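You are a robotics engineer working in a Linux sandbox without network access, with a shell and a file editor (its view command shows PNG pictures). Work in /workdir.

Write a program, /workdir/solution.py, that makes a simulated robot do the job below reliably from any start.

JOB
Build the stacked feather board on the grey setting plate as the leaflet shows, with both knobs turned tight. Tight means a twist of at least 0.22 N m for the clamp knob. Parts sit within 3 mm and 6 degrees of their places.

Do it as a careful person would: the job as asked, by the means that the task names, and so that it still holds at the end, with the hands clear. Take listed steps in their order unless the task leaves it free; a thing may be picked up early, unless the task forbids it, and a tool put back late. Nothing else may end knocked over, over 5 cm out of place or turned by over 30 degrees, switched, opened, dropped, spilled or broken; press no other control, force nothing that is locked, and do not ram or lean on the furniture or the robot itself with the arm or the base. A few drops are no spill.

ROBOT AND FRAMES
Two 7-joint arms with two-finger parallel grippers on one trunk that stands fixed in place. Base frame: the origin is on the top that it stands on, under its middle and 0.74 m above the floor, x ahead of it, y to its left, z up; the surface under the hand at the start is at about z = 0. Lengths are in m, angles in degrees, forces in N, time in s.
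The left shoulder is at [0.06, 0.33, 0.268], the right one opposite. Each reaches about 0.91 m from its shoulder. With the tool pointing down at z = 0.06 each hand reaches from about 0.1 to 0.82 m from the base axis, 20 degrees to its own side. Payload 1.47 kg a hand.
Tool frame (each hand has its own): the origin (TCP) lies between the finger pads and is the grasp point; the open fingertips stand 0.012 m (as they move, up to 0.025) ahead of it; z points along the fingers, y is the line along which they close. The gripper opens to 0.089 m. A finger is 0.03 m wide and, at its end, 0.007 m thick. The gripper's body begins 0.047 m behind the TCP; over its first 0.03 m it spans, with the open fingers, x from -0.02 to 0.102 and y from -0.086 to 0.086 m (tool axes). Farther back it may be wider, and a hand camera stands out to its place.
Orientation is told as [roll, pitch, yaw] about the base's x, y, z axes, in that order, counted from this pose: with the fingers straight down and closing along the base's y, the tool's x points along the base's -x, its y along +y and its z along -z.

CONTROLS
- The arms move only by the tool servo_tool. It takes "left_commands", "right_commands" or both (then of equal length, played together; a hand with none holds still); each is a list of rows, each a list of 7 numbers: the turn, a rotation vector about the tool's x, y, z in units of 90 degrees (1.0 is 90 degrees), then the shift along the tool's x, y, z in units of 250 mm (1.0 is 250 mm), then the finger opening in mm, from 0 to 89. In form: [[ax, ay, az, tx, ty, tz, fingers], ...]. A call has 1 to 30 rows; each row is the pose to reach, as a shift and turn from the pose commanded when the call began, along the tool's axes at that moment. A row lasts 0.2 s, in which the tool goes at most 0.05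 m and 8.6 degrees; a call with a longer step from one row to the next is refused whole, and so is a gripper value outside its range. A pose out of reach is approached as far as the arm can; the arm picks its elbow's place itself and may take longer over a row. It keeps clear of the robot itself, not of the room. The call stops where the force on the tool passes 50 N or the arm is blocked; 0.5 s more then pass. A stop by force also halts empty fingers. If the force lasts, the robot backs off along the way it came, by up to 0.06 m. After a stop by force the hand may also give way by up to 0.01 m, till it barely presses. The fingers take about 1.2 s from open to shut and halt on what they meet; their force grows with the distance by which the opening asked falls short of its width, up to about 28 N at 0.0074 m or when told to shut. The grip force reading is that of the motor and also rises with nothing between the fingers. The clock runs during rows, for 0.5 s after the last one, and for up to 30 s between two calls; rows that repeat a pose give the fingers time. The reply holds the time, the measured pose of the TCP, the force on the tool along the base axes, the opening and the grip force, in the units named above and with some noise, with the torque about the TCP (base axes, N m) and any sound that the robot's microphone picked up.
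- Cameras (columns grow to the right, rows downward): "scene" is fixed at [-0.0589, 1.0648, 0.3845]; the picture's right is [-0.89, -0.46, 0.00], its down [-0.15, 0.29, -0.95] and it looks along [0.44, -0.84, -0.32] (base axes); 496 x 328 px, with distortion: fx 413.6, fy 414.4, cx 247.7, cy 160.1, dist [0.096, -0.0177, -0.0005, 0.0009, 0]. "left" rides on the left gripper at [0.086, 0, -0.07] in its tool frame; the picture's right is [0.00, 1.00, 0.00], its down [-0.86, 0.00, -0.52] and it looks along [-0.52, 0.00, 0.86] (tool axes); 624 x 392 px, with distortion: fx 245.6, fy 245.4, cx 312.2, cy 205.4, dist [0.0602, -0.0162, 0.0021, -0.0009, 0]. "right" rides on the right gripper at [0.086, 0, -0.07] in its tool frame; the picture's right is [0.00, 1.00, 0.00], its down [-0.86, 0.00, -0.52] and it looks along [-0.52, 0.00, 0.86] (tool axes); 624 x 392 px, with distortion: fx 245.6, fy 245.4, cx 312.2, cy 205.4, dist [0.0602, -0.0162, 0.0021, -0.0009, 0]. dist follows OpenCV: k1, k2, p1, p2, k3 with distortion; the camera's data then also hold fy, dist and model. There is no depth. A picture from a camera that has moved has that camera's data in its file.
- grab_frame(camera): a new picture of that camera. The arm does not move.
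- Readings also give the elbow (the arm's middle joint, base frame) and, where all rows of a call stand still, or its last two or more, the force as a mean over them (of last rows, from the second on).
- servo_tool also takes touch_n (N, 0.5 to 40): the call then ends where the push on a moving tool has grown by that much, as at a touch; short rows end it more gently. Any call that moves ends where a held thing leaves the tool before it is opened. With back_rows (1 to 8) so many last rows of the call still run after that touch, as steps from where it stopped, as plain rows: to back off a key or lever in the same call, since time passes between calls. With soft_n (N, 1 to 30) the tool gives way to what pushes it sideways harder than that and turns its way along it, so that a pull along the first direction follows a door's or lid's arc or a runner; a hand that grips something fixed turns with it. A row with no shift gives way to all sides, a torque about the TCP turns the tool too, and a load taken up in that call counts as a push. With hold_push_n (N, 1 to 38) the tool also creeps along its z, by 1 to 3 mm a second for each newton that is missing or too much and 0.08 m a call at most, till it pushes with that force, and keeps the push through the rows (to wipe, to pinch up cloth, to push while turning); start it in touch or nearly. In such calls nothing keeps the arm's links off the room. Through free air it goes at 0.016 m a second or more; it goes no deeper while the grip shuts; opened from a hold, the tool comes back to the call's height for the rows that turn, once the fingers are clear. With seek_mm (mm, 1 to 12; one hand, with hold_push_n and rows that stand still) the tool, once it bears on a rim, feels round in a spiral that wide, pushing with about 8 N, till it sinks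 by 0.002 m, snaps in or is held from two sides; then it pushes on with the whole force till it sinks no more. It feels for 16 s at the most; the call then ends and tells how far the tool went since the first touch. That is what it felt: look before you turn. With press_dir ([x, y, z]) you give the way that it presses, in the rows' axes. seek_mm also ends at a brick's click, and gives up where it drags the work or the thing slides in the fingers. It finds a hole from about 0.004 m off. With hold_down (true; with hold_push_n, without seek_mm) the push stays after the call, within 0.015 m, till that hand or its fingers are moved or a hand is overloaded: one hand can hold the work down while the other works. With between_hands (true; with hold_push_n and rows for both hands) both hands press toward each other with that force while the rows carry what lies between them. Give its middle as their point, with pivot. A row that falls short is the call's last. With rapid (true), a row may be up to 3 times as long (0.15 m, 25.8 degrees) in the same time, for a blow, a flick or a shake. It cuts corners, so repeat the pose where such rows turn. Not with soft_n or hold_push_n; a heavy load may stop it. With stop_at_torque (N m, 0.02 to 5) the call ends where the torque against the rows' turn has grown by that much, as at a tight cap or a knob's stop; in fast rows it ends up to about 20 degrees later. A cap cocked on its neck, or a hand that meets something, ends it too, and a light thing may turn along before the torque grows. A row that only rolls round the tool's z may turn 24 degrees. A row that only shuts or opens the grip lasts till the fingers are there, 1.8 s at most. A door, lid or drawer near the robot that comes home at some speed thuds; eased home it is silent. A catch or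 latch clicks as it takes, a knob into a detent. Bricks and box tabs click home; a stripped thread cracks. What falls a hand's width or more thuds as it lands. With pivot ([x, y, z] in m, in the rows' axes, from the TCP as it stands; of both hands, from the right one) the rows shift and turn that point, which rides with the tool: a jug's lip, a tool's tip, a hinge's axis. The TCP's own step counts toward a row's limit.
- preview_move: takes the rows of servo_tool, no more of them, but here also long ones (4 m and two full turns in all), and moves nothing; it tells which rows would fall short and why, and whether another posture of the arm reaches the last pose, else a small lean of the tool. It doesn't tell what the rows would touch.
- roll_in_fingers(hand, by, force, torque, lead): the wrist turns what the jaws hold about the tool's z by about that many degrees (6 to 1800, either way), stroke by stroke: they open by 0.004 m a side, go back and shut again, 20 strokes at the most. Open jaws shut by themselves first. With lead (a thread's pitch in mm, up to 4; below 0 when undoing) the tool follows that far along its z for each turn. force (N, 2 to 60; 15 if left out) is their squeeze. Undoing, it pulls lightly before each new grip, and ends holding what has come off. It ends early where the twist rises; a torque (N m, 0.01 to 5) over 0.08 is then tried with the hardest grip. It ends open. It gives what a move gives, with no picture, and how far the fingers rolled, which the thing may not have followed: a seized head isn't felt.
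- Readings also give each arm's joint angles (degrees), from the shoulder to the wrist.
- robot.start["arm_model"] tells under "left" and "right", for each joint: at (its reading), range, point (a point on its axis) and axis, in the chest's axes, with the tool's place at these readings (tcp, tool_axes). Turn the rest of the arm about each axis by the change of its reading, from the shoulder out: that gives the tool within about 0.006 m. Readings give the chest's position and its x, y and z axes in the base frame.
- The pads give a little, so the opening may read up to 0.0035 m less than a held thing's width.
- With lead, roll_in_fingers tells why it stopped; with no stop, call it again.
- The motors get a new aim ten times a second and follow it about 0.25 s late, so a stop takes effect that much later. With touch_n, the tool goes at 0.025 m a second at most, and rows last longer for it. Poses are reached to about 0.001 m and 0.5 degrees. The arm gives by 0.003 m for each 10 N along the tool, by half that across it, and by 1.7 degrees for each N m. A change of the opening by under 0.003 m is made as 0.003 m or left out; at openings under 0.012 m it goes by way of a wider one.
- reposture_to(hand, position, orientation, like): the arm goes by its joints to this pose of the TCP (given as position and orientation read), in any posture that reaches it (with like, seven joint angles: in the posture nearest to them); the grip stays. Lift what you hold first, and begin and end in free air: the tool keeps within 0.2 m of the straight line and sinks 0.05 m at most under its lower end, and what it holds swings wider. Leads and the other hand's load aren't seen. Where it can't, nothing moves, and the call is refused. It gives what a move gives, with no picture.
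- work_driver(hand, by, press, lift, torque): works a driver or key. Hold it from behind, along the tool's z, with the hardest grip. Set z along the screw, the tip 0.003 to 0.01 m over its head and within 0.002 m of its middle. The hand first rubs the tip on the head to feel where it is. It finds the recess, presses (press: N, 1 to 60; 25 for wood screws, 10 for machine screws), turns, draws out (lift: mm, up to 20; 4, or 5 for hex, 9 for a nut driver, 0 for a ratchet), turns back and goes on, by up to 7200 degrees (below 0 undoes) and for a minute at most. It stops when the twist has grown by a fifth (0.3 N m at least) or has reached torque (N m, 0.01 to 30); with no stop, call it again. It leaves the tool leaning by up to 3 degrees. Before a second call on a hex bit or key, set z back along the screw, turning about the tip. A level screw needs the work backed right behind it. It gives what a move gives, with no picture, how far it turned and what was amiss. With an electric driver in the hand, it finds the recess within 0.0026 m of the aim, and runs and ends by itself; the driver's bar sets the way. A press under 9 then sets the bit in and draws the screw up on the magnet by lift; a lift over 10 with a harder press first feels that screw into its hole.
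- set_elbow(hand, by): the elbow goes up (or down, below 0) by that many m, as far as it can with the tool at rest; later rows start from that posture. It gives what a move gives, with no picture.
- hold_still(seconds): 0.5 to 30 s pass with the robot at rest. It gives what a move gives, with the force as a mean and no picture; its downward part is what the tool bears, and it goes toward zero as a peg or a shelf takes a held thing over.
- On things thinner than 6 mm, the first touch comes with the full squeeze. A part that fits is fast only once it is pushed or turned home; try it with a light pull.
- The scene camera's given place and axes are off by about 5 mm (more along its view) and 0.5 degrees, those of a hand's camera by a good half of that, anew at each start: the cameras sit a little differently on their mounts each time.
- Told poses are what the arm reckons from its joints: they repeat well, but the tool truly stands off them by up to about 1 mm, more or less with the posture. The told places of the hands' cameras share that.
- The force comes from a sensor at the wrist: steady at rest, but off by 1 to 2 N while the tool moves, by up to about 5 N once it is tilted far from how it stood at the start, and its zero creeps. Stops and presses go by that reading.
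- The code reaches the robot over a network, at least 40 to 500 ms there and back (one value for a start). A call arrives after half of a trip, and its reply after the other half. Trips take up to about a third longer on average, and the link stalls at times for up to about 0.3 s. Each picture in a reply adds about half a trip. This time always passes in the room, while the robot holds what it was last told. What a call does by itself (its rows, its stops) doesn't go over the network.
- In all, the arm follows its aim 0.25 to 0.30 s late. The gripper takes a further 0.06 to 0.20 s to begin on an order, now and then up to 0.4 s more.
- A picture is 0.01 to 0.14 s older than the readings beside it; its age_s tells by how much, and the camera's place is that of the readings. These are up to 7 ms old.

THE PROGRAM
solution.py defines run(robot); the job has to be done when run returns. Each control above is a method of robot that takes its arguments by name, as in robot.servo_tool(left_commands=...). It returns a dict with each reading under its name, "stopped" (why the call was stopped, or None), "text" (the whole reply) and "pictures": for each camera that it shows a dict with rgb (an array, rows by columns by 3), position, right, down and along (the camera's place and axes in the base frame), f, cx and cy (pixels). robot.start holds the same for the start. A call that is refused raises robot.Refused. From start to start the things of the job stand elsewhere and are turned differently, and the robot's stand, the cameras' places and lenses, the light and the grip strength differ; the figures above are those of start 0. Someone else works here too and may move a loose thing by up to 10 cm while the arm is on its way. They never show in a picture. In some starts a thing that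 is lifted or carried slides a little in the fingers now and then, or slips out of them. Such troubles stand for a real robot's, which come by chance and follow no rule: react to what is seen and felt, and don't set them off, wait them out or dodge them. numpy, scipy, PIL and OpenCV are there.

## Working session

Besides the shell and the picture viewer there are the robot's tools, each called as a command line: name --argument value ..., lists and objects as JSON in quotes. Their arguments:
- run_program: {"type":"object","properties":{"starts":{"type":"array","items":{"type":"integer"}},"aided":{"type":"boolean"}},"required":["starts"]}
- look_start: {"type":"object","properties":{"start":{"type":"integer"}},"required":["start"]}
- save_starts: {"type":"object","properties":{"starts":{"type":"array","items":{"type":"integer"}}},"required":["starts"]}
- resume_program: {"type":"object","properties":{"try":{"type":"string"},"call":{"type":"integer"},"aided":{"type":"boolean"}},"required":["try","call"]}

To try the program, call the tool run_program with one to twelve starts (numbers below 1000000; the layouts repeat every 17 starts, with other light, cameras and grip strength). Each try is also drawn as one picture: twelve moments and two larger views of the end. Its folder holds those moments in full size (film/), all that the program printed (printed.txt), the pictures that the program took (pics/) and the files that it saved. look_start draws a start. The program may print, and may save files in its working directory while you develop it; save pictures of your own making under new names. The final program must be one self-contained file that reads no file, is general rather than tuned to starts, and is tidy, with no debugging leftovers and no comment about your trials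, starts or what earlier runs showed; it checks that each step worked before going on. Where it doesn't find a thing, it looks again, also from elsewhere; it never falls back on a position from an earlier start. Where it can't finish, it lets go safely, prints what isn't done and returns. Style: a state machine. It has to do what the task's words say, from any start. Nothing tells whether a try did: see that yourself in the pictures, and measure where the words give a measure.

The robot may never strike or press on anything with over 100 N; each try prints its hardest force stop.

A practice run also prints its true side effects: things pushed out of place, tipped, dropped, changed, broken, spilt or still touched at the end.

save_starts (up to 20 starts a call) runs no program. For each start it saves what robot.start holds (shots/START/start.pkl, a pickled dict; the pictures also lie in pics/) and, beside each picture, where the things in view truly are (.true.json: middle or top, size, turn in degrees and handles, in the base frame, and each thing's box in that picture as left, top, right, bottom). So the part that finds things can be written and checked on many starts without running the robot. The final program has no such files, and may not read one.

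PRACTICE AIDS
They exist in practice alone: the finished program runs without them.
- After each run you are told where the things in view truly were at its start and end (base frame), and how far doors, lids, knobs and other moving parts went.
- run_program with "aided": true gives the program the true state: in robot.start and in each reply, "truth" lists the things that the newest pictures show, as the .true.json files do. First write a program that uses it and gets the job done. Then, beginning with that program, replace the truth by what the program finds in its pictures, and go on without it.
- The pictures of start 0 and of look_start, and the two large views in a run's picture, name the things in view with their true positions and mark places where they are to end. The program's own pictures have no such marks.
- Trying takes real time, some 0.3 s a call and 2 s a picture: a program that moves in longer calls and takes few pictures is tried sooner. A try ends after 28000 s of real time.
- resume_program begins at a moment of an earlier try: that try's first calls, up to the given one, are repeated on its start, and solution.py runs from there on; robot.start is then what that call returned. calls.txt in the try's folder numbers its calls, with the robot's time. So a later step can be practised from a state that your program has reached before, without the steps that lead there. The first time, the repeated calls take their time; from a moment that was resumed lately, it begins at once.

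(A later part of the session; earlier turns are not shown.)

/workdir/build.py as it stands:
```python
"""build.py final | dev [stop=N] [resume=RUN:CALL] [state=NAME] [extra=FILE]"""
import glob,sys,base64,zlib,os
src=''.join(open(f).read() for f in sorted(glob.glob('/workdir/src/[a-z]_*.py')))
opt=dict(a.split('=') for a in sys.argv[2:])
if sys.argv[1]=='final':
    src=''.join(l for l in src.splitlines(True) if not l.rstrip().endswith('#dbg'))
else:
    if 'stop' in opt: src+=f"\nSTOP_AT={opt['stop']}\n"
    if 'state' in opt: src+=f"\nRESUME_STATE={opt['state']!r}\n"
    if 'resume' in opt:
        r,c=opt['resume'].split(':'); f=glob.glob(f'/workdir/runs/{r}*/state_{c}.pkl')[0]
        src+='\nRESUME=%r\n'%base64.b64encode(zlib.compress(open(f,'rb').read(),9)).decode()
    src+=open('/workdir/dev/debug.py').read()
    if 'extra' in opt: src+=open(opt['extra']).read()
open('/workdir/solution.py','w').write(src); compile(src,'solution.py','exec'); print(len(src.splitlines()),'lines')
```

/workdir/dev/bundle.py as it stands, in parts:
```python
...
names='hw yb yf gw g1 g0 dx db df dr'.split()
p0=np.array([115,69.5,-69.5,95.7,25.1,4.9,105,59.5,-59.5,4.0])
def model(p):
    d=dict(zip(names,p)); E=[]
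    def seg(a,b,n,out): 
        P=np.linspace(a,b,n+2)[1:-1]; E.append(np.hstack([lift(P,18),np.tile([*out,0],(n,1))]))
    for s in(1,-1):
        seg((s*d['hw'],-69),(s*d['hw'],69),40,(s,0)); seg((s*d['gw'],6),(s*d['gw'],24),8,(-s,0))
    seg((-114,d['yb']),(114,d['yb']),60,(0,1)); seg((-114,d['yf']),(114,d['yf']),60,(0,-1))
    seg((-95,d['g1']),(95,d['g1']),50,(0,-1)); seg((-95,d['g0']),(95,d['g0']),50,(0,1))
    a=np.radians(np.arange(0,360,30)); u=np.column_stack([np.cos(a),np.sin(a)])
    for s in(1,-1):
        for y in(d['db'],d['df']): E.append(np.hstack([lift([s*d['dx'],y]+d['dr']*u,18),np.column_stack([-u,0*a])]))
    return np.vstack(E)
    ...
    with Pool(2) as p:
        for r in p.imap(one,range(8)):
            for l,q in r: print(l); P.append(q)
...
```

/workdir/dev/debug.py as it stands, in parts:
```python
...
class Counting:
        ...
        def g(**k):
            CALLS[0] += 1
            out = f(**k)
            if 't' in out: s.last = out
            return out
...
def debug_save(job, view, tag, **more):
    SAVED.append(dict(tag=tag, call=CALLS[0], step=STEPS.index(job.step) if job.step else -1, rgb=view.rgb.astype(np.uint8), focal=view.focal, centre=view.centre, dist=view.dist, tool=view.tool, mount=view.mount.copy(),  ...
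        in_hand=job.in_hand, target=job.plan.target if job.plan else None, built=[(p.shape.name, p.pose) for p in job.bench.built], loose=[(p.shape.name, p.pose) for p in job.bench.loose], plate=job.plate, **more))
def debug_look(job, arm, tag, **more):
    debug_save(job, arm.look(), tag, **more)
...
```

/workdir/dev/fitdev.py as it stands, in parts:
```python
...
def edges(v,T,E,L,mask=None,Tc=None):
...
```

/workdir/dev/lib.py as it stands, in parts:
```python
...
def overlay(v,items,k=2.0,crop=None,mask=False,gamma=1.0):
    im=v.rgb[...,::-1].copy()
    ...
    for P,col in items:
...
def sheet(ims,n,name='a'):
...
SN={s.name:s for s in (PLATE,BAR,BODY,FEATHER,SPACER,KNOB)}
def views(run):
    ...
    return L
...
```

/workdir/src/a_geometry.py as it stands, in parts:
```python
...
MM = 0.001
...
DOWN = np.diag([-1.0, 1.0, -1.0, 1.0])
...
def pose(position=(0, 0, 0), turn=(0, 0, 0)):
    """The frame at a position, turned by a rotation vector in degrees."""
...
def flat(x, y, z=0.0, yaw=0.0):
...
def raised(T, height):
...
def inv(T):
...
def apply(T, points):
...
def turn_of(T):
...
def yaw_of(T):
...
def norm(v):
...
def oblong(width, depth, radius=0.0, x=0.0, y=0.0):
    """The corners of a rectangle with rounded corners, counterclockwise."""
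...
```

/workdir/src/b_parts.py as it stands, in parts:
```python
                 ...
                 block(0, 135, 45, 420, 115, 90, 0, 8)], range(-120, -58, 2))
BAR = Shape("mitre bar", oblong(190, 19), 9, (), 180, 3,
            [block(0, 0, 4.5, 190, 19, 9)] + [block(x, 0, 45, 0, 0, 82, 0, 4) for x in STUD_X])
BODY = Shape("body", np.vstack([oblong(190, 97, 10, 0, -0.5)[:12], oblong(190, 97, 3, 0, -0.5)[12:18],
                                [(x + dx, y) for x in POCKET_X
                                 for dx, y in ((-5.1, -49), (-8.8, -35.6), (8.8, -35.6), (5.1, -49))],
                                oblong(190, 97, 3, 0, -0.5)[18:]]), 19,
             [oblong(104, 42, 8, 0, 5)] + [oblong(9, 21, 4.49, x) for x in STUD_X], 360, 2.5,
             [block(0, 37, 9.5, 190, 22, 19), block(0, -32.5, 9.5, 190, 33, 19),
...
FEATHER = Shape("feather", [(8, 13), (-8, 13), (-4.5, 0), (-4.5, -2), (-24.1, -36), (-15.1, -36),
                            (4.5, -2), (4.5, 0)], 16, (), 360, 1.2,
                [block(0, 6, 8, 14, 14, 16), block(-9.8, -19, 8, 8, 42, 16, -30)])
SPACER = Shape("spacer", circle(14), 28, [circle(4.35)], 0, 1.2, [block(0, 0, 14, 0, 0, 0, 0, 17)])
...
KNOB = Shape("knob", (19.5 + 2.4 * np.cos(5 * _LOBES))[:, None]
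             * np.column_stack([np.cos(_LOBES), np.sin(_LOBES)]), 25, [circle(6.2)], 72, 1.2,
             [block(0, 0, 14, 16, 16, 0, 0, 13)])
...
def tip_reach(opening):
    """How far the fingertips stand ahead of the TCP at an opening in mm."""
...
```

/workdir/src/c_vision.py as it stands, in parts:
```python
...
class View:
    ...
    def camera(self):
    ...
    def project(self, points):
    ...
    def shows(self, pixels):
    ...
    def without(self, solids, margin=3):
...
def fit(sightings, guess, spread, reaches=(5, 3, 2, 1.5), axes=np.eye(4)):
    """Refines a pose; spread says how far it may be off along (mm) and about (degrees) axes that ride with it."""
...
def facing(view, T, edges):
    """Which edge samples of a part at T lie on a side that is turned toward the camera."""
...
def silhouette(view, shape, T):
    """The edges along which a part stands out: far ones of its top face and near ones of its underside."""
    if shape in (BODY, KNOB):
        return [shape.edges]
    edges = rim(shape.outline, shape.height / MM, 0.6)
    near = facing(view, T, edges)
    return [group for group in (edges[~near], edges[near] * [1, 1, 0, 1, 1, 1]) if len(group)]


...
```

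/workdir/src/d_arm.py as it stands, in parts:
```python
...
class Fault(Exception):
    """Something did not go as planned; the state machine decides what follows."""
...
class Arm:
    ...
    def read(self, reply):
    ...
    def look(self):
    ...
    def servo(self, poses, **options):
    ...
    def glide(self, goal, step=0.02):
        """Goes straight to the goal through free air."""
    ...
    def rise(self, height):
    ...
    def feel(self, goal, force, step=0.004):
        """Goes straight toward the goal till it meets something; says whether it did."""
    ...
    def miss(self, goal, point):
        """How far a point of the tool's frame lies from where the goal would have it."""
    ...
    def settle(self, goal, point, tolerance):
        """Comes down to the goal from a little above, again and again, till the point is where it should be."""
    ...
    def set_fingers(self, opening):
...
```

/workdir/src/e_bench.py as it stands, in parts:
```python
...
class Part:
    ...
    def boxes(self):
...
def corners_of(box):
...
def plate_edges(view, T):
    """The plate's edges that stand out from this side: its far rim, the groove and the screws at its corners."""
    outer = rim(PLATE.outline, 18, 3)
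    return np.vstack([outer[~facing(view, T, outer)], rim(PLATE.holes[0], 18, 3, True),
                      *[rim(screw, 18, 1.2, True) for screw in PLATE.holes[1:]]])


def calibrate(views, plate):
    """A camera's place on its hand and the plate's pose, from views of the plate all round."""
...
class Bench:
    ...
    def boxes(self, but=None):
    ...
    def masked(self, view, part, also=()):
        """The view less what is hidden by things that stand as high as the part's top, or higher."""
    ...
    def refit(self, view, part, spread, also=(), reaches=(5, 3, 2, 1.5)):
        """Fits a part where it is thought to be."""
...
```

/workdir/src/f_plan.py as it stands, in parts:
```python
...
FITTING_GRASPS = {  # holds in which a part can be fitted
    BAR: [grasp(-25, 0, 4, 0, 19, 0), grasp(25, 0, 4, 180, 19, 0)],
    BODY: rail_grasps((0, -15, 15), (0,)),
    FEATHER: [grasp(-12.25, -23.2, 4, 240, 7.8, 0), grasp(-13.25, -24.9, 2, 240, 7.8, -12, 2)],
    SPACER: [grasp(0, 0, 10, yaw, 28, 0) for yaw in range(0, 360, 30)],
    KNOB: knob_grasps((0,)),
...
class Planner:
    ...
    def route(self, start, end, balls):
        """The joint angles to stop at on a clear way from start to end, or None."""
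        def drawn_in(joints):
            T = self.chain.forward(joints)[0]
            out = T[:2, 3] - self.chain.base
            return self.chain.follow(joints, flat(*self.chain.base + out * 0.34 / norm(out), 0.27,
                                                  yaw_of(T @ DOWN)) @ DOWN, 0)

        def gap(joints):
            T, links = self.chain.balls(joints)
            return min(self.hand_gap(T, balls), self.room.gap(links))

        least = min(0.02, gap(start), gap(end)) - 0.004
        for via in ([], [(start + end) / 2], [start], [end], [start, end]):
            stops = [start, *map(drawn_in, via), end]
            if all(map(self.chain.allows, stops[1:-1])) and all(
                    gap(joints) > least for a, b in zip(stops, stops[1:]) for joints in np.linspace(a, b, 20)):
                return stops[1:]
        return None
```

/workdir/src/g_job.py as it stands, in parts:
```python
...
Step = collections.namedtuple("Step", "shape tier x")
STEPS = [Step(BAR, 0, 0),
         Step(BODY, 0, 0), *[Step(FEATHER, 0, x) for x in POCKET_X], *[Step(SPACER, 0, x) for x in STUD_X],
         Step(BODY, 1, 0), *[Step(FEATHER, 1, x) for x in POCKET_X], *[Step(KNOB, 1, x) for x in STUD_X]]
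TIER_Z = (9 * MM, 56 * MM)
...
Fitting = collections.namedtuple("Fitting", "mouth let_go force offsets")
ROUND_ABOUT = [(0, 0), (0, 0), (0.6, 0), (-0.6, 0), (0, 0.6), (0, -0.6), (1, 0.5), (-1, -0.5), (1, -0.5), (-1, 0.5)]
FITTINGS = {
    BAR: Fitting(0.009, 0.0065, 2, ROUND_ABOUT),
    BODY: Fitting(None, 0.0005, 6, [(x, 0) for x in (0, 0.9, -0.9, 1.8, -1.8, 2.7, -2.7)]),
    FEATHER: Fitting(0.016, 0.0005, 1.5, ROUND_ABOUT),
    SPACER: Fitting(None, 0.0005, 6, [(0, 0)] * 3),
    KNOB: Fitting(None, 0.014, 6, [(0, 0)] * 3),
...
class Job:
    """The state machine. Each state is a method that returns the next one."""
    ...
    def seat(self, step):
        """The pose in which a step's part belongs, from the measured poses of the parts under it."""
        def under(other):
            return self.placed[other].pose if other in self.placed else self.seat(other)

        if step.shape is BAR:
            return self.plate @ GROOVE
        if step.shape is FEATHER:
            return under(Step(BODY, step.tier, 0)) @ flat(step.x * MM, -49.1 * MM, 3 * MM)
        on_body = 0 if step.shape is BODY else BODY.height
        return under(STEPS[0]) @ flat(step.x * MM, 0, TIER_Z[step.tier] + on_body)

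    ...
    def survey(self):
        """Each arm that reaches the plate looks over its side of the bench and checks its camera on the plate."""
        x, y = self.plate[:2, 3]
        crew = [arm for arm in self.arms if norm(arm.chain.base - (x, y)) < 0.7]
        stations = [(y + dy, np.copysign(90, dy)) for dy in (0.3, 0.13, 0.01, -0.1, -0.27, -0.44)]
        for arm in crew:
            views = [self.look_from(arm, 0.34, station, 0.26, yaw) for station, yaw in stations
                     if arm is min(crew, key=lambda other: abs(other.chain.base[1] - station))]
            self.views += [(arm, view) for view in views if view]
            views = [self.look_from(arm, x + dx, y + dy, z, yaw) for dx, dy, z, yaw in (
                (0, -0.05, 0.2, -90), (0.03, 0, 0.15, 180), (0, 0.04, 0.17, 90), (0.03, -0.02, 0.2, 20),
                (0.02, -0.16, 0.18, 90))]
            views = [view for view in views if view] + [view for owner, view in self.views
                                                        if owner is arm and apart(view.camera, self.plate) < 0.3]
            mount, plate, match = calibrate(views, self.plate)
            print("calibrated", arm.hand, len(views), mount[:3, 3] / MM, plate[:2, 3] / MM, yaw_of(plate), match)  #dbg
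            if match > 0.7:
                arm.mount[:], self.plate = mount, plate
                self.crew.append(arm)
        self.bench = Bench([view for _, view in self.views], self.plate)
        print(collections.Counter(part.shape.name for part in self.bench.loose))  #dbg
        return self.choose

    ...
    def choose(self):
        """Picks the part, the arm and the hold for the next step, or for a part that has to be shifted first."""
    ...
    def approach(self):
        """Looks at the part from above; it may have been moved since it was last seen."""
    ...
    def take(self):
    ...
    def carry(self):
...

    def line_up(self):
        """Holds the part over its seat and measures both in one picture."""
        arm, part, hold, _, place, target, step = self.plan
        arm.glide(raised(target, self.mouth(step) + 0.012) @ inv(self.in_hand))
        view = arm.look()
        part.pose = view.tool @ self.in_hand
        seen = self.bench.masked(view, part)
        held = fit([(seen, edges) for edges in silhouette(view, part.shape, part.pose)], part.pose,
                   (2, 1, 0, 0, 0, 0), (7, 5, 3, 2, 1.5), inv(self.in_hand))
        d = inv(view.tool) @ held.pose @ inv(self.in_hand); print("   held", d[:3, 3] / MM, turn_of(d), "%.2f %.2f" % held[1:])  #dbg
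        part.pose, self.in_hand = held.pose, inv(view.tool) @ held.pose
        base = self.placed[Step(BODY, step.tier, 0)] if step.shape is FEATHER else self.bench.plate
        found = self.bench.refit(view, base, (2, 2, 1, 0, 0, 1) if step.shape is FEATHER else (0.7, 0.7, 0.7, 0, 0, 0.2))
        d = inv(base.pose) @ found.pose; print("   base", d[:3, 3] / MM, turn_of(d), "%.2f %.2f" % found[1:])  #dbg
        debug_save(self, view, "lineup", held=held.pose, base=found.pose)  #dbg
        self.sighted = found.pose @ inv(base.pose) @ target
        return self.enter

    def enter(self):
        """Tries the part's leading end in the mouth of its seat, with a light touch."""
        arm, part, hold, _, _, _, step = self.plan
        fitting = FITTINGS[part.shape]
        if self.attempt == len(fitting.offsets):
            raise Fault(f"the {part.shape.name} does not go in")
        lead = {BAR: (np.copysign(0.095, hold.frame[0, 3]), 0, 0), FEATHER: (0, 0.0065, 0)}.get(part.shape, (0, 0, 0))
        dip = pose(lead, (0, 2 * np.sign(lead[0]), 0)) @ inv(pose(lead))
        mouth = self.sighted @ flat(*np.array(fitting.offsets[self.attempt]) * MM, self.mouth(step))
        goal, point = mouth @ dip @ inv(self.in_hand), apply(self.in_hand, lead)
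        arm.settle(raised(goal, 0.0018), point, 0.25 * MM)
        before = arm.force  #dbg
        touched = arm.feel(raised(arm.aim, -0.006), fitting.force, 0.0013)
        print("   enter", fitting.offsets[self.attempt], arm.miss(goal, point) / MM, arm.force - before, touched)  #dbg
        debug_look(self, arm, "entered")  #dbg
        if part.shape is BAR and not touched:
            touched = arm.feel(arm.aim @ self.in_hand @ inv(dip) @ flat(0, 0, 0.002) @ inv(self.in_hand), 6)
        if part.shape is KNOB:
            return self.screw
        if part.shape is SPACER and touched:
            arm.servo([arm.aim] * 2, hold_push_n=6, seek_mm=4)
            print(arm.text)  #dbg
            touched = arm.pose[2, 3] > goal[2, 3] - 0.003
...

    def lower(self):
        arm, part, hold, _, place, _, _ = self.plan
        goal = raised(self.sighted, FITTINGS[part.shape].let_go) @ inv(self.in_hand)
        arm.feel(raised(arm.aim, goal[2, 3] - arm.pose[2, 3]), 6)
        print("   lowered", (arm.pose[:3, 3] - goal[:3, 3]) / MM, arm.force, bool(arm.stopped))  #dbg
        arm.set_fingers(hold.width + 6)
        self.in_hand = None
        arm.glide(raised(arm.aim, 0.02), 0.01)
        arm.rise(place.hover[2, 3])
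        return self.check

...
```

View /workdir/v/a.png

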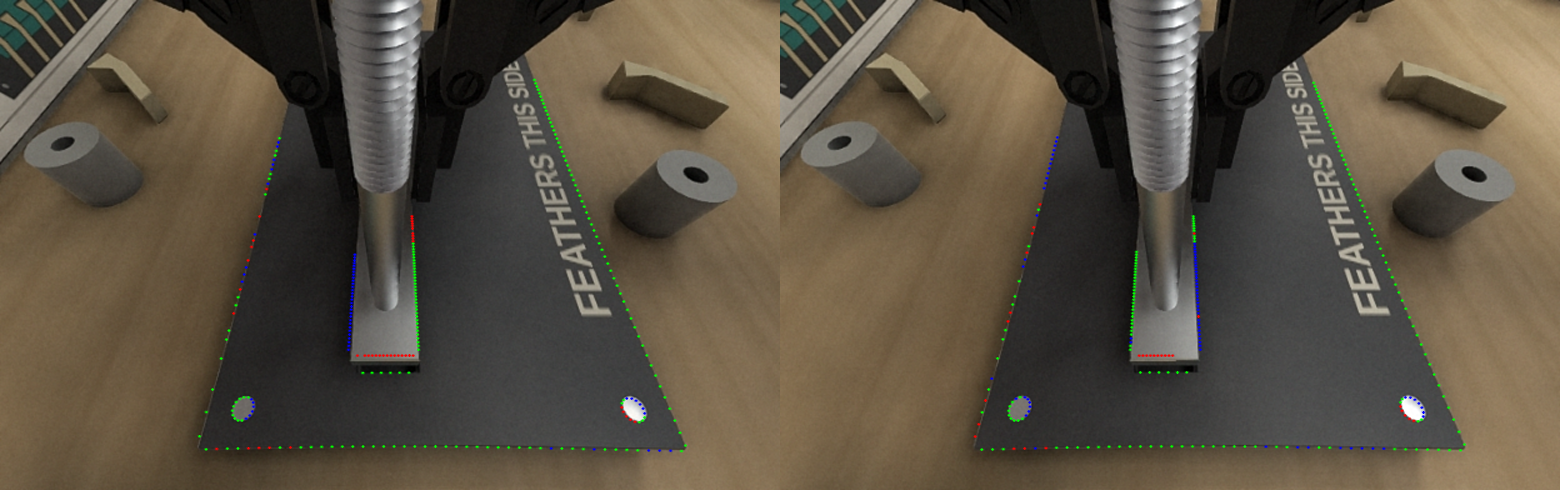

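```bash
cd /workdir && python - <<'E'
p='dev/bundle.py'; s=open(p).read()
s=s.replace("df dr'","df dr dz'").replace("-59.5,4.0])","-59.5,3.1,18])").replace("105,59.5,-59.5","105,59,-59").replace("d['dr']*u,18)","d['dr']*u,d['dz'])").replace("115,69.5,-69.5","114.8,69.8,-69.8").replace("range(8))","range(8,14))")
open(p,'w').write(s)
p='src/c_vision.py'; s=open(p).read()
s=s.replace("    if shape in (BODY, KNOB):\n","    if shape not in (FEATHER, SPACER):\n")
open(p,'w').write(s)
p='src/b_parts.py'; s=open(p).read()
s=s.replace('oblong(190, 19), 9, (), 180, 3,','oblong(189.7, 18.7), 9, (), 180, 2,')
open(p,'w').write(s)
p='src/f_plan.py'; s=open(p).read()
s=s.replace("""                return stops[1:]
""","""                return [stop for a, b in zip(stops, stops[1:])
                        for stop in np.linspace(a, b, 2 + int(abs(a[0] - b[0]) / 75))[1:]]
""")
open(p,'w').write(s)
p='src/g_job.py'; s=open(p).read()
a=s.index('    def line_up(self'); b=s.index('    def lower(self')
s=s[:a]+'''    def line_up(self):
        """Holds the part over its seat and measures both in one picture."""
        arm, part, hold, _, place, target, step = self.plan
        arm.glide(raised(target, self.mouth(step) + 0.012) @ inv(self.in_hand))
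        view = arm.look()
        part.pose = view.tool @ self.in_hand
        base = self.placed[Step(BODY, step.tier, 0)] if step.shape is FEATHER else self.bench.plate
        found = self.bench.refit(view, base, (2, 2, 1.5, 0, 0, 1) if step.shape is FEATHER else (1, 1, 1, 0, 0, 0.2))
        d = inv(base.pose) @ found.pose; print("   base", d[:3, 3] / MM, turn_of(d), "%.2f %.2f" % found[1:])  #dbg
        guess, seen = raised(part.pose, found.pose[2, 3] - base.pose[2, 3]), self.bench.masked(view, part)
        held = fit([(seen, edges) for edges in silhouette(view, part.shape, guess)], guess,
                   (2, 1, 0, 0, 0, 0), (7, 5, 3, 2.5), inv(self.in_hand))
        d = self.in_hand @ inv(guess) @ held.pose @ inv(self.in_hand); print("   held", d[:3, 3] / MM, turn_of(d), "%.2f %.2f" % held[1:])  #dbg
        debug_save(self, view, "lineup", held=held.pose, base=found.pose)  #dbg
        self.sighted = found.pose @ inv(base.pose) @ target @ inv(held.pose) @ part.pose
        return self.enter

    def enter(self):
        """Tries the part's leading end in the mouth of its seat, with a light touch."""
        arm, part, hold, _, _, _, step = self.plan
        fitting = FITTINGS[part.shape]
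        if self.attempt == len(fitting.offsets):
            raise Fault(f"the {part.shape.name} does not go in")
        side = np.sign(hold.frame[0, 3]) * (part.shape is BAR)
        lead = np.array([0.095 * side, 0.0065 * (part.shape is FEATHER), 0])
        dip = pose(lead * 0.98, (0, 2 * side, 0)) @ inv(pose(lead)) if side else np.eye(4)
        mouth = self.sighted @ flat(*np.array(fitting.offsets[self.attempt]) * MM, self.mouth(step))
        goal, point = mouth @ dip @ inv(self.in_hand), apply(self.in_hand, lead)
        arm.settle(raised(goal, 0.0018), point, 0.25 * MM)
        before = arm.force  #dbg
        touched = arm.feel(raised(arm.aim, -0.006), fitting.force, 0.0013)
        print("   enter", fitting.offsets[self.attempt], arm.miss(goal, point) / MM, arm.force - before, touched)  #dbg
        debug_look(self, arm, "entered")  #dbg
        if part.shape is BAR and not touched:
            arm.glide(arm.aim @ self.in_hand @ flat(side * 0.0023, 0) @ inv(self.in_hand), 0.001)
            touched = arm.feel(mouth @ flat(side * 0.0003, 0, -0.0022) @ inv(self.in_hand), 5, 0.001)
            print("   level", touched, arm.force - before)  #dbg
        if part.shape is KNOB:
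            return self.screw
        if part.shape is SPACER and touched:
            arm.servo([arm.aim] * 2, hold_push_n=6, seek_mm=4)
            print(arm.text)  #dbg
            touched = arm.pose[2, 3] > goal[2, 3] - 0.003
        self.attempt += 1
        return self.line_up if touched else self.lower

'''+s[b:]
s=s.replace("BAR: Fitting(0.009, 0.0065, 2, ROUND_ABOUT)","BAR: Fitting(0.009, 0.0065, 2, [(0, y) for y in (0, 0, 0.5, -0.5, 0.5, -0.5, 1, -1)])")
s=s.replace("-49.1 * MM","-49.2 * MM")
s=s.replace("""            mount, plate, match = calibrate(views, self.plate)
""","""            mount, plate, match = calibrate(views, self.plate)
            pickle.dump([dict(rgb=v.rgb.astype(np.uint8), f=v.focal[0], fy=v.focal[1], cx=v.centre[0], cy=v.centre[1], dist=v.dist, tool=v.tool, mount=v.mount.copy()) for v in views], open(f"cal_{arm.hand}.pkl", "wb"))  #dbg
""")
open(p,'w').write(s)
E
cd dev; OMP_NUM_THREADS=1 OPENBLAS_NUM_THREADS=1 python bundle.py | cut -c1-150
```

```text
8 l 7 dims [114.6  69.7 -69.7  95.5  25.2   4.8 104.7  58.8 -59.    3.2  18.6] mount [-0.31  0.59  1.05  0.17  0.09 -0.03] foc -0.31% perview [0.1  0.
8 r 7 dims [114.8  69.8 -69.8  95.6  25.1   4.9 104.8  58.8 -59.1   3.2  18.6] mount [-0.5   0.64  1.37  0.12  0.07  0.08] foc -0.46% perview [0.19 0.
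9 l 8 dims [115.1  70.  -70.   95.8  25.4   5.  104.9  59.  -59.1   3.1  19. ] mount [-0.64  1.59  0.69  0.29  0.12  0.02] foc -0.43% perview [0.1  0.
10 l 8 dims [114.9  69.9 -69.9  95.8  25.3   4.9 105.   59.  -59.1   3.1  18.6] mount [-0.3   0.85  0.42  0.17  0.06  0.09] foc -0.23% perview [0.15 0
11 l 8 dims [114.8  69.8 -69.8  95.6  25.2   4.9 104.7  58.9 -59.    3.2  18.7] mount [-0.17  0.79  1.08  0.14  0.04 -0.02] foc -0.35% perview [0.18 0
11 r 6 dims [114.8  69.8 -69.8  95.6  25.2   4.9 104.9  59.  -59.    3.2  18.4] mount [-0.12  0.57  0.4   0.11  0.05 -0.04] foc -0.15% perview [0.13 0
12 l 7 dims [114.9  69.8 -69.8  95.7  25.3   4.8 104.8  58.9 -58.9   3.1  18.7] mount [ 0.02  0.82  0.51  0.15  0.   -0.03] foc -0.17% perview [0.08 0
12 r 5 dims [114.8  69.8 -69.8  95.6  25.1   4.8 104.7  58.8 -59.    3.2  18.7] mount [-0.52 -0.07 -0.17 -0.02  0.11  0.03] foc 0.10% perview [0.07 0.
13 l 7 dims [115.   69.9 -69.9  95.7  25.3   4.9 104.8  59.  -59.    3.2  19. ] mount [ 0.07  0.65  0.38  0.11 -0.02 -0.01] foc -0.26% perview [0.11 0
13 r 5 dims [114.5  69.6 -69.6  95.4  25.2   4.7 104.5  58.8 -58.8   3.1  18.7] mount [ 0.84 -0.15  0.3  -0.02 -0.19 -0.  ] foc 0.11% perview [0.09 0.
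['hw', 'yb', 'yf', 'gw', 'g1', 'g0', 'dx', 'db', 'df', 'dr', 'dz'] [114.783  69.804 -69.804  95.595  25.234   4.867 104.816  58.916 -59.001   3.154  1
```

```bash
cd /workdir && sed -i 's/rim(screw, 18, 1.2, True)/rim(screw, 18.7, 1.2, True)/' src/e_bench.py && python build.py dev && cat > lg <<'E'
#!/bin/bash
# lg RUN [grep -v patterns]
for d in /workdir/runs/$1*; do echo "== $d"; grep -v -e "^   see " -e "^   plate" ${2:+-E -e "$2"} $d/log.txt | sed 's/  */ /g; s/\[ /[/g' | cut -c1-${W:-140}; done
E
chmod +x lg
```

```text
1316 lines
```

run_program --starts '[0]' --aided true

```text
start 0: the program ran to its end; ended at 474 s after 345 calls; force stops 0; side effects: none; picture: runs/014_start0/film.png
truly, at the start (base frame, m): mitre bar middle [0.441, 0.225, 0.045], turned -91.0 degrees; feather board body middle [0.232, 0.51, 0.01], turned -99.0 degrees; feather middle [0.392, -0.022, 0.008], turned 152.0 degrees; feather middle [0.503, 0.154, 0.008], turned -108.0 degrees; feather middle [0.339, 0.053, 0.008], turned -179.0 degrees; feather middle [0.188, 0.163, 0.008], turned -107.0 degrees; feather board body middle [0.433, 0.463, 0.01], turned 103.0 degrees; feather middle [0.417, 0.066, 0.008], turned -73.0 degrees; feather middle [0.187, 0.038, 0.008], turned 179.0 degrees; feather middle [0.27, -0.006, 0.008], turned 37.0 degrees; feather middle [0.498, -0.102, 0.008], turned 166.0 degrees; spacer middle [0.224, 0.242, 0.014], turned -171.0 degrees; spacer middle [0.488, 0.292, 0.014], turned -143.0 degrees; clamp knob middle [0.324, -0.211, 0.013], turned 79.0 degrees; clamp knob middle [0.614, -0.189, 0.013], turned 53.0 degrees; feather board leaflet middle [0.644, 0.22, 0.133], turned -90.0 degrees
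truly, at the end (base frame, m): mitre bar middle [0.35, 0.22, 0.053], turned -90.0 degrees; feather board body middle [0.346, 0.219, 0.028], turned -90.0 degrees; feather middle [0.392, -0.022, 0.008], turned 152.0 degrees; feather middle [0.292, 0.25, 0.029], turned -90.0 degrees; feather middle [0.293, 0.155, 0.029], turned -90.0 degrees; feather middle [0.137, -0.213, 0.008], turned 116.0 degrees; feather middle [0.292, 0.282, 0.029], turned -90.0 degrees; feather board body middle [0.433, 0.463, 0.01], turned 103.0 degrees; feather middle [0.055, -0.098, 0.008], turned 60.0 degrees; feather middle [0.292, 0.219, 0.029], turned -90.0 degrees; feather middle [0.292, 0.187, 0.029], turned -90.0 degrees; feather middle [0.27, -0.006, 0.008], turned 37.0 degrees; feather middle [0.498, -0.102, 0.008], turned 166.0 degrees; spacer middle [0.224, 0.242, 0.014], turned -171.0 degrees; spacer middle [0.35, 0.298, 0.051], turned -172.0 degrees; clamp knob middle [0.324, -0.211, 0.013], turned 79.0 degrees
```

```bash
cd /workdir && ./lg 014 "^   gap|check feather"
```

```text
== /workdir/runs/014_start0
calibrated left 9 [86.06 -3.92 -67.69] [334.61 219.95] -89.89916526164531 0.9849926793557833
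calibrated right 5 [83.65 -0.8 -69.37] [335.07 219.9 ] -90.1095099226117 0.9767282683093771
Counter({'feather': 10, 'body': 2, 'spacer': 2, 'mitre bar': 1, 'knob': 1})
[choose call 36 t 60]
 (0, 0) mitre bar [0.44 0.23] right [57. 54. -0. 46. -0. 80. -32.] gap 7 lean 0
 base [0.27 -0.42 -0.32] [0. 0. -0.06] 0.41 0.90
 held [-0.05 0.17 0. ] [0. 0. -0.] 0.22 0.95
 enter (0, 0) [0.25 0.34 -3.75] [0.1 0. 0.5] False
 level False [0.6 -0.9 0. ]
 lowered [0.24 0.25 0.1 ] [-0.4 -0.6 -1.5] False
 check mitre bar [0.07 0.14 0. ] [0. 0. 0.27] 0.93 1.00
[choose call 64 t 112]
 (0, 0) body [0.24 0.51] left [-52. -48. 0. 165. 0. 63. 30.] gap 41 lean 0
 base [0.24 -0.22 0.16] [0. 0. 0.03] 0.24 0.58
 held [0.18 -0.08 0. ] [-0. 0. -0.] 0.60 0.81
 enter (0, 0) [-0.22 -0.05 -4.24] [-0.2 -0.5 -0.2] False
 lowered [-0.38 0.31 0.3 ] [0.3 0.1 -1.8] False
 check body [0.4 -0.52 0. ] [0. 0. -0.1] 0.87 0.99
[choose call 88 t 148]
 (0, -56.0) feather [0.2 0.15] left [10. -73. 38. 167. 36. 83. -28.] gap 35 lean 0
 base [-0.58 -0.48 -0.12] [0. 0. 0.18] 0.48 0.84
 held [-0.31 0.14 -0. ] [-0. 0. -0.] 0.27 0.73
 enter (0, 0) [0.31 -0.02 -1.5 ] [0.1 0. -0.5] True
 base [-0.25 -0.56 -0.26] [0. 0. 0.1] 0.48 0.84
 held [-0.39 0.12 -0. ] [0. 0. 0.] 0.27 0.79
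 enter (0, 0) [0.56 -0.29 -1.1 ] [0.1 0.7 0.4] True
 base [-0.13 -0.35 -0.14] [0. 0. 0.07] 0.48 0.84
 held [-0.34 0.08 0. ] [0. 0. -0.] 0.27 0.80
 enter (0.6, 0) [0.37 0.21 -1. ] [0.5 0. 0.1] True
 base [0.09 -0.45 0.13] [0. 0. 0.19] 0.48 0.87
 held [-0.16 0.18 -0. ] [0. -0. -0.] 0.27 0.75
 enter (-0.6, 0) [-0.41 -0.3 -4.3 ] [0.2 0.2 -0.2] False
 lowered [0.14 0.19 -0. ] [1. 0.2 0.2] False
 check body [0.5 -0.54 0. ] [0. 0. -0.22] 0.57 1.00
[choose call 134 t 209]
 (0, -24.0) feather [0.51 0.14] left [21. 3. 0. 124. 0. 54. -26.] gap 24 lean 0
 base [-0.26 -0.37 0.14] [0. 0. 0.18] 0.58 0.86
 held [-0.03 0.23 -0. ] [0. -0. -0.] 0.26 0.69
 enter (0, 0) [0.02 -0.18 -1.7 ] [0.9 0.3 0. ] True
 base [-0.12 0.14 0.06] [0. 0. 0.15] 0.58 0.86
 held [-0.07 0.24 -0. ] [-0. -0. 0.] 0.26 0.71
 enter (0, 0) [0.71 -0.18 -0.54] [0.1 -0.3 0.2] True
 base [-0.32 0.63 0.27] [0. 0. -0.] 0.58 0.86
 held [-0.02 0.16 -0. ] [0. -0. 0.] 0.26 0.71
 enter (0.6, 0) [0.01 0.01 -1.15] [0.3 0.1 -0.1] True
 base [0.16 0.7 0. ] [0. 0. -0.04] 0.58 0.86
 held [-0.15 0.14 0. ] [0. 0. -0.] 0.26 0.75
 enter (-0.6, 0) [0.02 -0.15 -4.05] [-0.1 0.4 -0.2] False
 lowered [0.36 0.43 0.2 ] [0.9 0.4 0.9] False
 check body [0.73 0.77 0. ] [0. 0. -0.62] 0.64 1.00
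[choose call 171 t 251]
 (0, 8.0) feather [0.43 0.06] left [37. -3. 0. 130. 0. 53. 25.] gap 12 lean 0
 base [-0.25 -0.38 -0.15] [0. 0. 0.18] 0.62 0.80
 held [0.06 0.2 -0. ] [-0. 0. 0.] 0.27 0.84
 enter (0, 0) [0.53 -0.33 -1.16] [-0.3 0.6 0.5] True
 base [-0.12 0.05 -0.23] [0. 0. 0.21] 0.62 0.80
 held [-0.01 0.15 -0. ] [-0. -0. 0.] 0.27 0.77
 enter (0, 0) [0.69 -0.25 -1.46] [0.5 0.7 -0.1] True
 base [0.17 0.52 -0.27] [0. 0. 0.26] 0.62 0.79
 held [0.01 0.22 0. ] [-0. -0. 0.] 0.27 0.77
 enter (0.6, 0) [0.39 0.22 -0.96] [0. 0.6 0.2] True
 base [0.22 0.47 -0.28] [0. 0. 0.28] 0.61 0.78
 held [-0.07 0.08 0. ] [-0. -0. 0.] 0.27 0.77
 enter (-0.6, 0) [-0.37 -0.35 -1.36] [0.2 0.7 -0.4] True
 base [0.03 0.54 -0.11] [0. 0. 0.34] 0.62 0.78
 held [0.04 0.11 0. ] [0. -0. -0.] 0.27 0.82
 enter (0, 0.6) [-0.12 -0.1 -1. ] [-0.1 -0.2 -0.3] True
 base [0.14 0.94 -0.14] [0. 0. 0.5] 0.61 0.78
 held [0.05 0.18 0. ] [-0. -0. 0.] 0.27 0.81
 enter (0, -0.6) [0.6 0.05 -1.26] [0.3 0.7 -1.2] True
 base [0.07 0.95 -0.34] [0. 0. 0.5] 0.61 0.79
 held [-0.06 0.13 -0. ] [0. 0. 0.] 0.27 0.82
 enter (1, 0.5) [0.24 -0. -0.1 ] [-0.3 -0.2 0.3] True
 base [0.17 1.01 -0.29] [0. 0. 0.5] 0.61 0.77
 held [-0.01 0.21 -0. ] [0. 0. 0.] 0.27 0.81
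 enter (-1, -0.5) [0.1 -0.25 -4.3 ] [0.1 0.4 0.2] False
 lowered [-1.01 1.01 0.3 ] [0.6 0. 1. ] False
 check body [0.58 2. 0. ] [0. 0. -0.48] 0.68 0.98
[choose call 242 t 335]
 (0, 40.0) feather [0.18 0.03] left [65. -28. -0. 153. 0. 55. -56.] gap 38 lean 0
 base [-0.31 -0.42 -0.27] [0. 0. 0.24] 0.60 0.82
 held [-0.53 0.13 0. ] [0. 0. 0.] 0.26 0.78
 enter (0, 0) [0.12 -0.42 -1.26] [0. -0.1 0.4] True
 base [-0.31 -0.39 -0.09] [0. 0. 0.3] 0.59 0.83
 held [-0.41 0.12 0. ] [-0. 0. 0.] 0.26 0.78
 enter (0, 0) [-0.1 0.11 -3.8 ] [0. 0.5 -0.5] False
 lowered [-0.05 -0.3 -0.3 ] [0.5 0.3 0.7] False
 check body [0.58 2.29 0. ] [0. 0. -0.3] 0.69 0.97
[choose call 268 t 366]
 (0, 72.0) feather [0.33 0.04] left [43. -11. 0. 139. 0. 52. -75.] gap 18 lean 0
 base [0.39 -0.48 0.08] [0. 0. 0.17] 0.54 0.73
 held [-0.24 0.17 0. ] [-0. 0. -0.] 0.26 0.82
 enter (0, 0) [-0.42 0.28 -0.76] [-0.1 -0.5 -0.2] True
 base [-0.06 -0.31 -0.14] [0. 0. 0.14] 0.55 0.78
 held [-0.36 0.15 0. ] [0. -0. 0.] 0.26 0.80
 enter (0, 0) [0.15 0.38 -1.06] [0. 0.2 -0.1] True
 base [-0.02 -0.32 -0.15] [0. 0. 0.35] 0.54 0.78
 held [-0.36 0.13 -0. ] [-0. -0. -0.] 0.26 0.78
 enter (0.6, 0) [-0.2 0.44 -1.86] [0.1 0. 0.2] True
 base [0.14 -0.37 -0.36] [0. 0. 0.42] 0.55 0.77
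 held [-0.48 0.11 -0. ] [0. 0. 0.] 0.27 0.82
 enter (-0.6, 0) [-0.42 0.44 -3.86] [0.1 -0.3 0.5] False
 lowered [0.2 0.66 -0.6 ] [0.1 0.2 1.3] False
 check body [0.86 2.54 0. ] [0. 0. -0.] 0.69 0.98
[choose call 320 t 435]
 (0, -78.0) spacer [0.49 0.29] left [5. -3. 0. 131. 0. 53. 35.] gap 17 lean 0
 base [-0.31 0.04 0.35] [0. 0. 0.26] 0.24 0.95
 held [-0. -0.12 -0. ] [0. -0. -0.] 0.55 0.96
 enter (0, 0) [-0.03 0.04 -4.3 ] [-0.1 -0.4 0. ] False
 lowered [0.23 -0.36 -0. ] [0.4 0.6 0.6] False
 check spacer [0.21 -0.23 0. ] [0. 0. 0.] 0.57 0.99
[choose call 342 t 466]
 (0, 78.0) spacer [0.22 0.24] right [74. 27. -0. 91. 0. 63. 44.] gap 13 lean 0
Traceback (most recent call last):
 File "solution.py", line 1312, in run
 job = Job(robot); job.run(job.seek_plate)
 ~~~~~~~^^^^^^^^^^^^^^^^
 File "solution.py", line 929, in run
 state = state()
 File "solution.py", line 1135, in approach
 self.travel(arm, pick.joints, pick.hover)
 ~~~~~~~~~~~^^^^^^^^^^^^^^^^^^^^^^^^^^^^^^
 File "solution.py", line 987, in travel
 arm.reposture(joints, goal)
 ~~~~~~~~~~~~~^^^^^^^^^^^^^^
 File "solution.py", line 625, in reposture
 self.read(self.robot.reposture_to(hand=self.hand, position=goal[:3, 3].tolist(),
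 ~~~~~~~~~~~~~~~~~~~~~~~^^^^^^^^^^^^^^^^^^^^^^^^^^^^^^^^^^^^^^^^^^^^^^^
 File "solution.py", line 1279, in g
 out = f(**k)
Refused: it found no way there; nothing moved
```

```bash
cd /workdir/dev; cat > t1.py <<'E'
from lib import *
L=views('014'); c=[]
for w in L:
    v=w['view']
    for n,T in w['loose']:
        if n=='feather' and T[2,3]<0.001:
            p=apply(T,[0,0.008,0.004]); d=v.camera[:3,3]-p; u=v.project(p)
            if v.shows(u) and 40<u[0]<580 and 40<u[1]<350: c.append((norm(d)/ (norm(d[:2])/norm(d))**1.5,w['call'],id(w),w,T,u))
c.sort(key=lambda t:t[:3]); ims=[]; used=[]
for _,_,_,w,T,u in c:
    if any(norm(u-q)<25 for q in used): continue
    used.append(u); x,y=u.round().astype(int)
    ims.append(overlay(w['view'],[],6,(x-32,y-32,x+32,y+32),gamma=0.8))
    if len(ims)==4: break
for w in [w for w in L if w['tag']=='lineup' and w['step'] in(2,3,5,6)][::3][:4]:
    v=w['view']; T=w['held']; x,y=v.project(apply(T,[0,0.008,0.004])).round().astype(int)
    ims.append(overlay(v,[(apply(T,np.vstack(silhouette(v,FEATHER,T))[::2,:3]),(0,0,255))],6,(x-32,y-32,x+32,y+32),gamma=0.7))
sheet(ims,4)
E
OMP_NUM_THREADS=1 python t1.py
```

```text
(no output)
```

View /workdir/v/a.png

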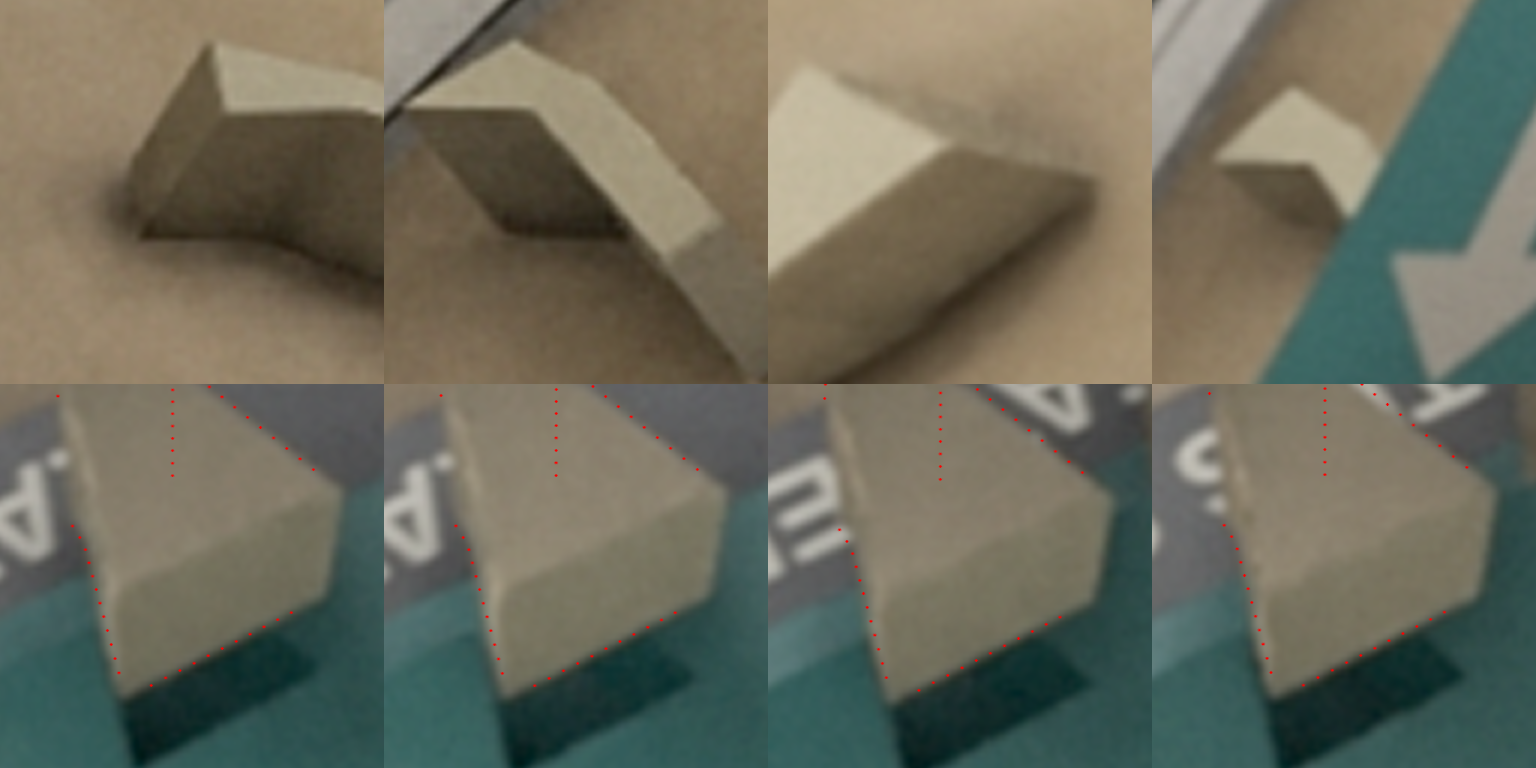

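```bash
cd /workdir && python - <<'E'
p='src/c_vision.py'; s=open(p).read()
s=s.replace("""    near = facing(view, T, edges)
    return [group for group in (edges[~near], edges[near] * [1, 1, 0, 1, 1, 1]) if len(group)]
""","""    edges = edges[(edges[:, 1] > 0) | (shape is SPACER)]
    near = facing(view, T, edges)
    return [group for group in (edges[~near], edges[near] * [1, 1, 0, 1, 1, 1]) if len(group)]
""")
open(p,'w').write(s)
E
cd dev; cat > pocket.py <<'E'
from lib import *
for run in sys.argv[1:]:
  L=views(run)
  for i,w in enumerate(L):
    st=STEPS[w['step']]
    if w['tag']=='lineup' and st.shape is FEATHER:
        v=w['view']; e=L[i+1]; T=w['base'].copy(); z0=TIER_Z[st.tier]+0.009; T[2,3]=z0
        G=FITTING_GRASPS[FEATHER][0].frame
        if run in('011','013'):
            H=v.tool@inv(G); H[2,3]=w['held'][2,3]
        else: H=v.tool@w['in_hand']
        def body(v,H):
            oth=[corners_of(b) for n,p in w['built'] if n!='body' for b in Part(SN[n],p).boxes() if corners_of(b)[:,2].max()>z0+0.017]+[corners_of(b) for b in Part(FEATHER,H).boxes()]
            return fit([(v.without(oth,1),BODY.edges)],T,(2,2,2,0,0,1)).pose
        B=body(v,H); g=raised(H,B[2,3]-z0)
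        h=fit([(v,x) for x in silhouette(v,FEATHER,g)],g,(2,1,0,0,0,0),(7,5,3,2.5),G)
        hz=fit([(v,x) for x in silhouette(v,FEATHER,g)],g,(2,1,2,0,0,0),(7,5,3,2.5),G)
        ih=inv(v.tool)@h.pose; H2=e['tool']@ih; B2=body(e['view'],H2)
        r=[apply(inv(b)@H2,[0,0.0065,0])/MM-[st.x,-49+6.5,19] for b in (B,B2)]
        print(run,w['step'],'pred',r[0].round(2),'seen',r[1][:2].round(2),'yaw %.1f'%yaw_of(inv(B)@H2),'PASS' if r[0][2]<-2.4 else '    ','match %.2f dz %.2f'%(h.match,(hz.pose[2,3]-g[2,3])/MM))
E
OMP_NUM_THREADS=1 python pocket.py 011 013 014; ../lg 014 | grep "check feather"
```

```text
011 2 pred [-0.43 -0.63 -1.53] seen [-0.2  -0.34] yaw -0.9      match 0.87 dz 0.50
011 3 pred [ 0.65 -0.82 -1.56] seen [-0.25 -0.73] yaw 1.4      match 0.75 dz 1.31
011 4 pred [ 0.89 -0.31 -3.89] seen [ 0.26 -0.65] yaw 3.3 PASS match 0.89 dz 0.70
011 5 pred [ 0.35 -0.46 -4.25] seen [ 0.2  -0.62] yaw 2.4 PASS match 0.77 dz 0.87
011 6 pred [ 0.7  -0.31 -3.96] seen [-0.23 -0.41] yaw 1.6 PASS match 0.92 dz 0.24
013 2 pred [-0.71 -0.49 -5.49] seen [-0.44 -0.72] yaw -0.0 PASS match 0.75 dz 1.19
013 3 pred [-0.37 -0.54 -4.48] seen [-0.31 -0.51] yaw -0.2 PASS match 0.79 dz 1.45
013 4 pred [-0.23 -0.46 -1.38] seen [-0.14 -0.35] yaw 0.1      match 0.75 dz 1.23
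013 4 pred [-0.42 -0.94 -5.4 ] seen [-0.34 -0.9 ] yaw 0.2 PASS match 0.72 dz 1.27
013 5 pred [-0.69 -0.65 -5.73] seen [-0.55 -0.91] yaw -0.0 PASS match 0.75 dz 1.76
013 6 pred [-0.52 -0.63 -4.87] seen [-0.88 -0.93] yaw -0.1 PASS match 0.94 dz 0.57
014 2 pred [ 0.11  0.08 -1.51] seen [ 0.09 -0.26] yaw 0.1      match 0.77 dz 1.12
014 2 pred [ 0.34  0.33 -1.12] seen [ 0.34 -0.04] yaw 0.2      match 0.81 dz 1.20
014 2 pred [ 0.48  0.1  -1.04] seen [0.53 0.12] yaw 0.2      match 0.83 dz 1.11
014 2 pred [-0.28 -0.64 -4.33] seen [-0.09 -0.71] yaw 0.1 PASS match 0.73 dz 0.83
014 3 pred [ 0.21 -0.19 -1.71] seen [ 0.13 -0.37] yaw -0.3      match 0.73 dz 0.66
014 3 pred [ 0.23  0.46 -0.59] seen [0.39 0.16] yaw -0.3      match 0.80 dz 0.90
014 3 pred [ 0.66 -0.23 -1.19] seen [ 0.21 -0.11] yaw -0.1      match 0.84 dz 0.89
014 3 pred [-0.43 -0.25 -4.11] seen [-0.24 -0.54] yaw -0.1 PASS match 0.80 dz 0.98
014 4 pred [ 0.36  0.29 -1.19] seen [ 0.14 -0.04] yaw -0.2      match 0.91 dz 0.39
014 4 pred [ 0.33  0.41 -1.5 ] seen [-0.1  -0.35] yaw -0.2      match 0.79 dz 0.82
014 4 pred [ 0.43  0.14 -0.99] seen [0.34 0.03] yaw -0.2      match 0.83 dz 0.59
014 4 pred [-0.22 -0.57 -1.35] seen [-0.01 -0.51] yaw 0.2      match 0.83 dz 0.89
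014 4 pred [ 0.16  0.24 -1.03] seen [-0.03 -0.42] yaw 0.1      match 0.85 dz 0.60
014 4 pred [ 0.07 -0.22 -1.24] seen [ 0.17 -0.31] yaw -0.0      match 0.85 dz 0.64
014 4 pred [ 1.04  0.48 -0.15] seen [1.18 0.37] yaw 0.0      match 0.85 dz 0.83
014 4 pred [-0.67 -0.65 -4.33] seen [-0.41 -0.89] yaw 0.0 PASS match 0.89 dz 0.57
014 5 pred [ 0.47 -0.11 -1.28] seen [ 0.19 -0.31] yaw -0.3      match 0.82 dz 0.79
014 5 pred [-0.02 -0.36 -3.84] seen [-0.1 -0.6] yaw 0.2 PASS match 0.80 dz 0.67
014 6 pred [-0.19 -0.55 -0.77] seen [-0.76 -0.48] yaw -0.1      match 0.86 dz 0.69
014 6 pred [-0.33 -0.08 -1.07] seen [-0.49 -0.57] yaw -0.1      match 0.84 dz 0.72
014 6 pred [ 0.19 -0.41 -1.86] seen [-0.08 -0.64] yaw 0.2      match 0.82 dz 0.83
014 6 pred [-0.99 -0.64 -3.86] seen [-1.34 -0.73] yaw 0.1 PASS match 0.83 dz 0.98
 check feather [-0.17 0.26 0. ] [0. 0. 0.38] 0.67 0.99
 check feather [-0.09 0.44 0. ] [0. 0. 0.17] 0.68 0.95
 check feather [0. -0.18 0. ] [0. 0. 0.06] 0.69 0.96
 check feather [0.17 0.33 0. ] [0. 0. 0.11] 0.68 1.00
 check feather [-0.32 0.57 0. ] [0. 0. 0.03] 0.65 1.00
```

```bash
cd /workdir && cat > dev/x1.py <<'E'

def _exp(self):
    arm = self.arms[0]
    def touch(tag, T, force=1.5):
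        arm.glide(raised(T, 0.03)); arm.glide(raised(T, 0.003)); out = []
        for k in range(2):
            t = arm.feel(raised(T, -0.004), force, 0.0013); out.append((t, round((arm.pose[2, 3] - T[2, 3]) / MM, 2), round(arm.force[2], 1)))
            arm.glide(raised(T, 0.003))
        print(tag, out); arm.glide(raised(T, 0.03))
    self.choose(); self.approach(); part, hold = self.plan.part, self.plan.hold
    self.take(); T0 = part.pose
    touch('feather on table', T0 @ inv(self.in_hand)); arm.rise(0.17)
    self.carry(); B = self.placed[STEPS[1]].pose
    touch('head on body', B @ flat(-0.04, -0.038, 0.019) @ inv(self.in_hand))
    touch('whole on body', B @ flat(-0.03, 0.06, 0.019, 0) @ inv(self.in_hand))
    arm.rise(0.17); T1 = self.plate @ flat(0, -0.16, 0)
    touch('feather on table near', T1 @ inv(self.in_hand))
    arm.feel(T1 @ inv(self.in_hand), 2); arm.set_fingers(24); arm.rise(0.1); arm.set_fingers(0); self.in_hand = None
    tip = DOWN @ pose((0, 0, -tip_reach(0)))
    for tag, T in (('table', self.plate @ flat(0.04, -0.12, 0)), ('plate', self.plate @ flat(0.04, -0.064, 0.018)), ('body', B @ flat(0, -0.025, 0.019))):
        arm.glide(raised(T, 0.08) @ flat(0, 0, 0, 180) @ tip); touch('tips on ' + tag, T @ flat(0, 0, 0, 180) @ tip)
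Job.exp = _exp
E
python build.py dev resume=014:88 state=exp extra=dev/x1.py
```

```text
1343 lines
```

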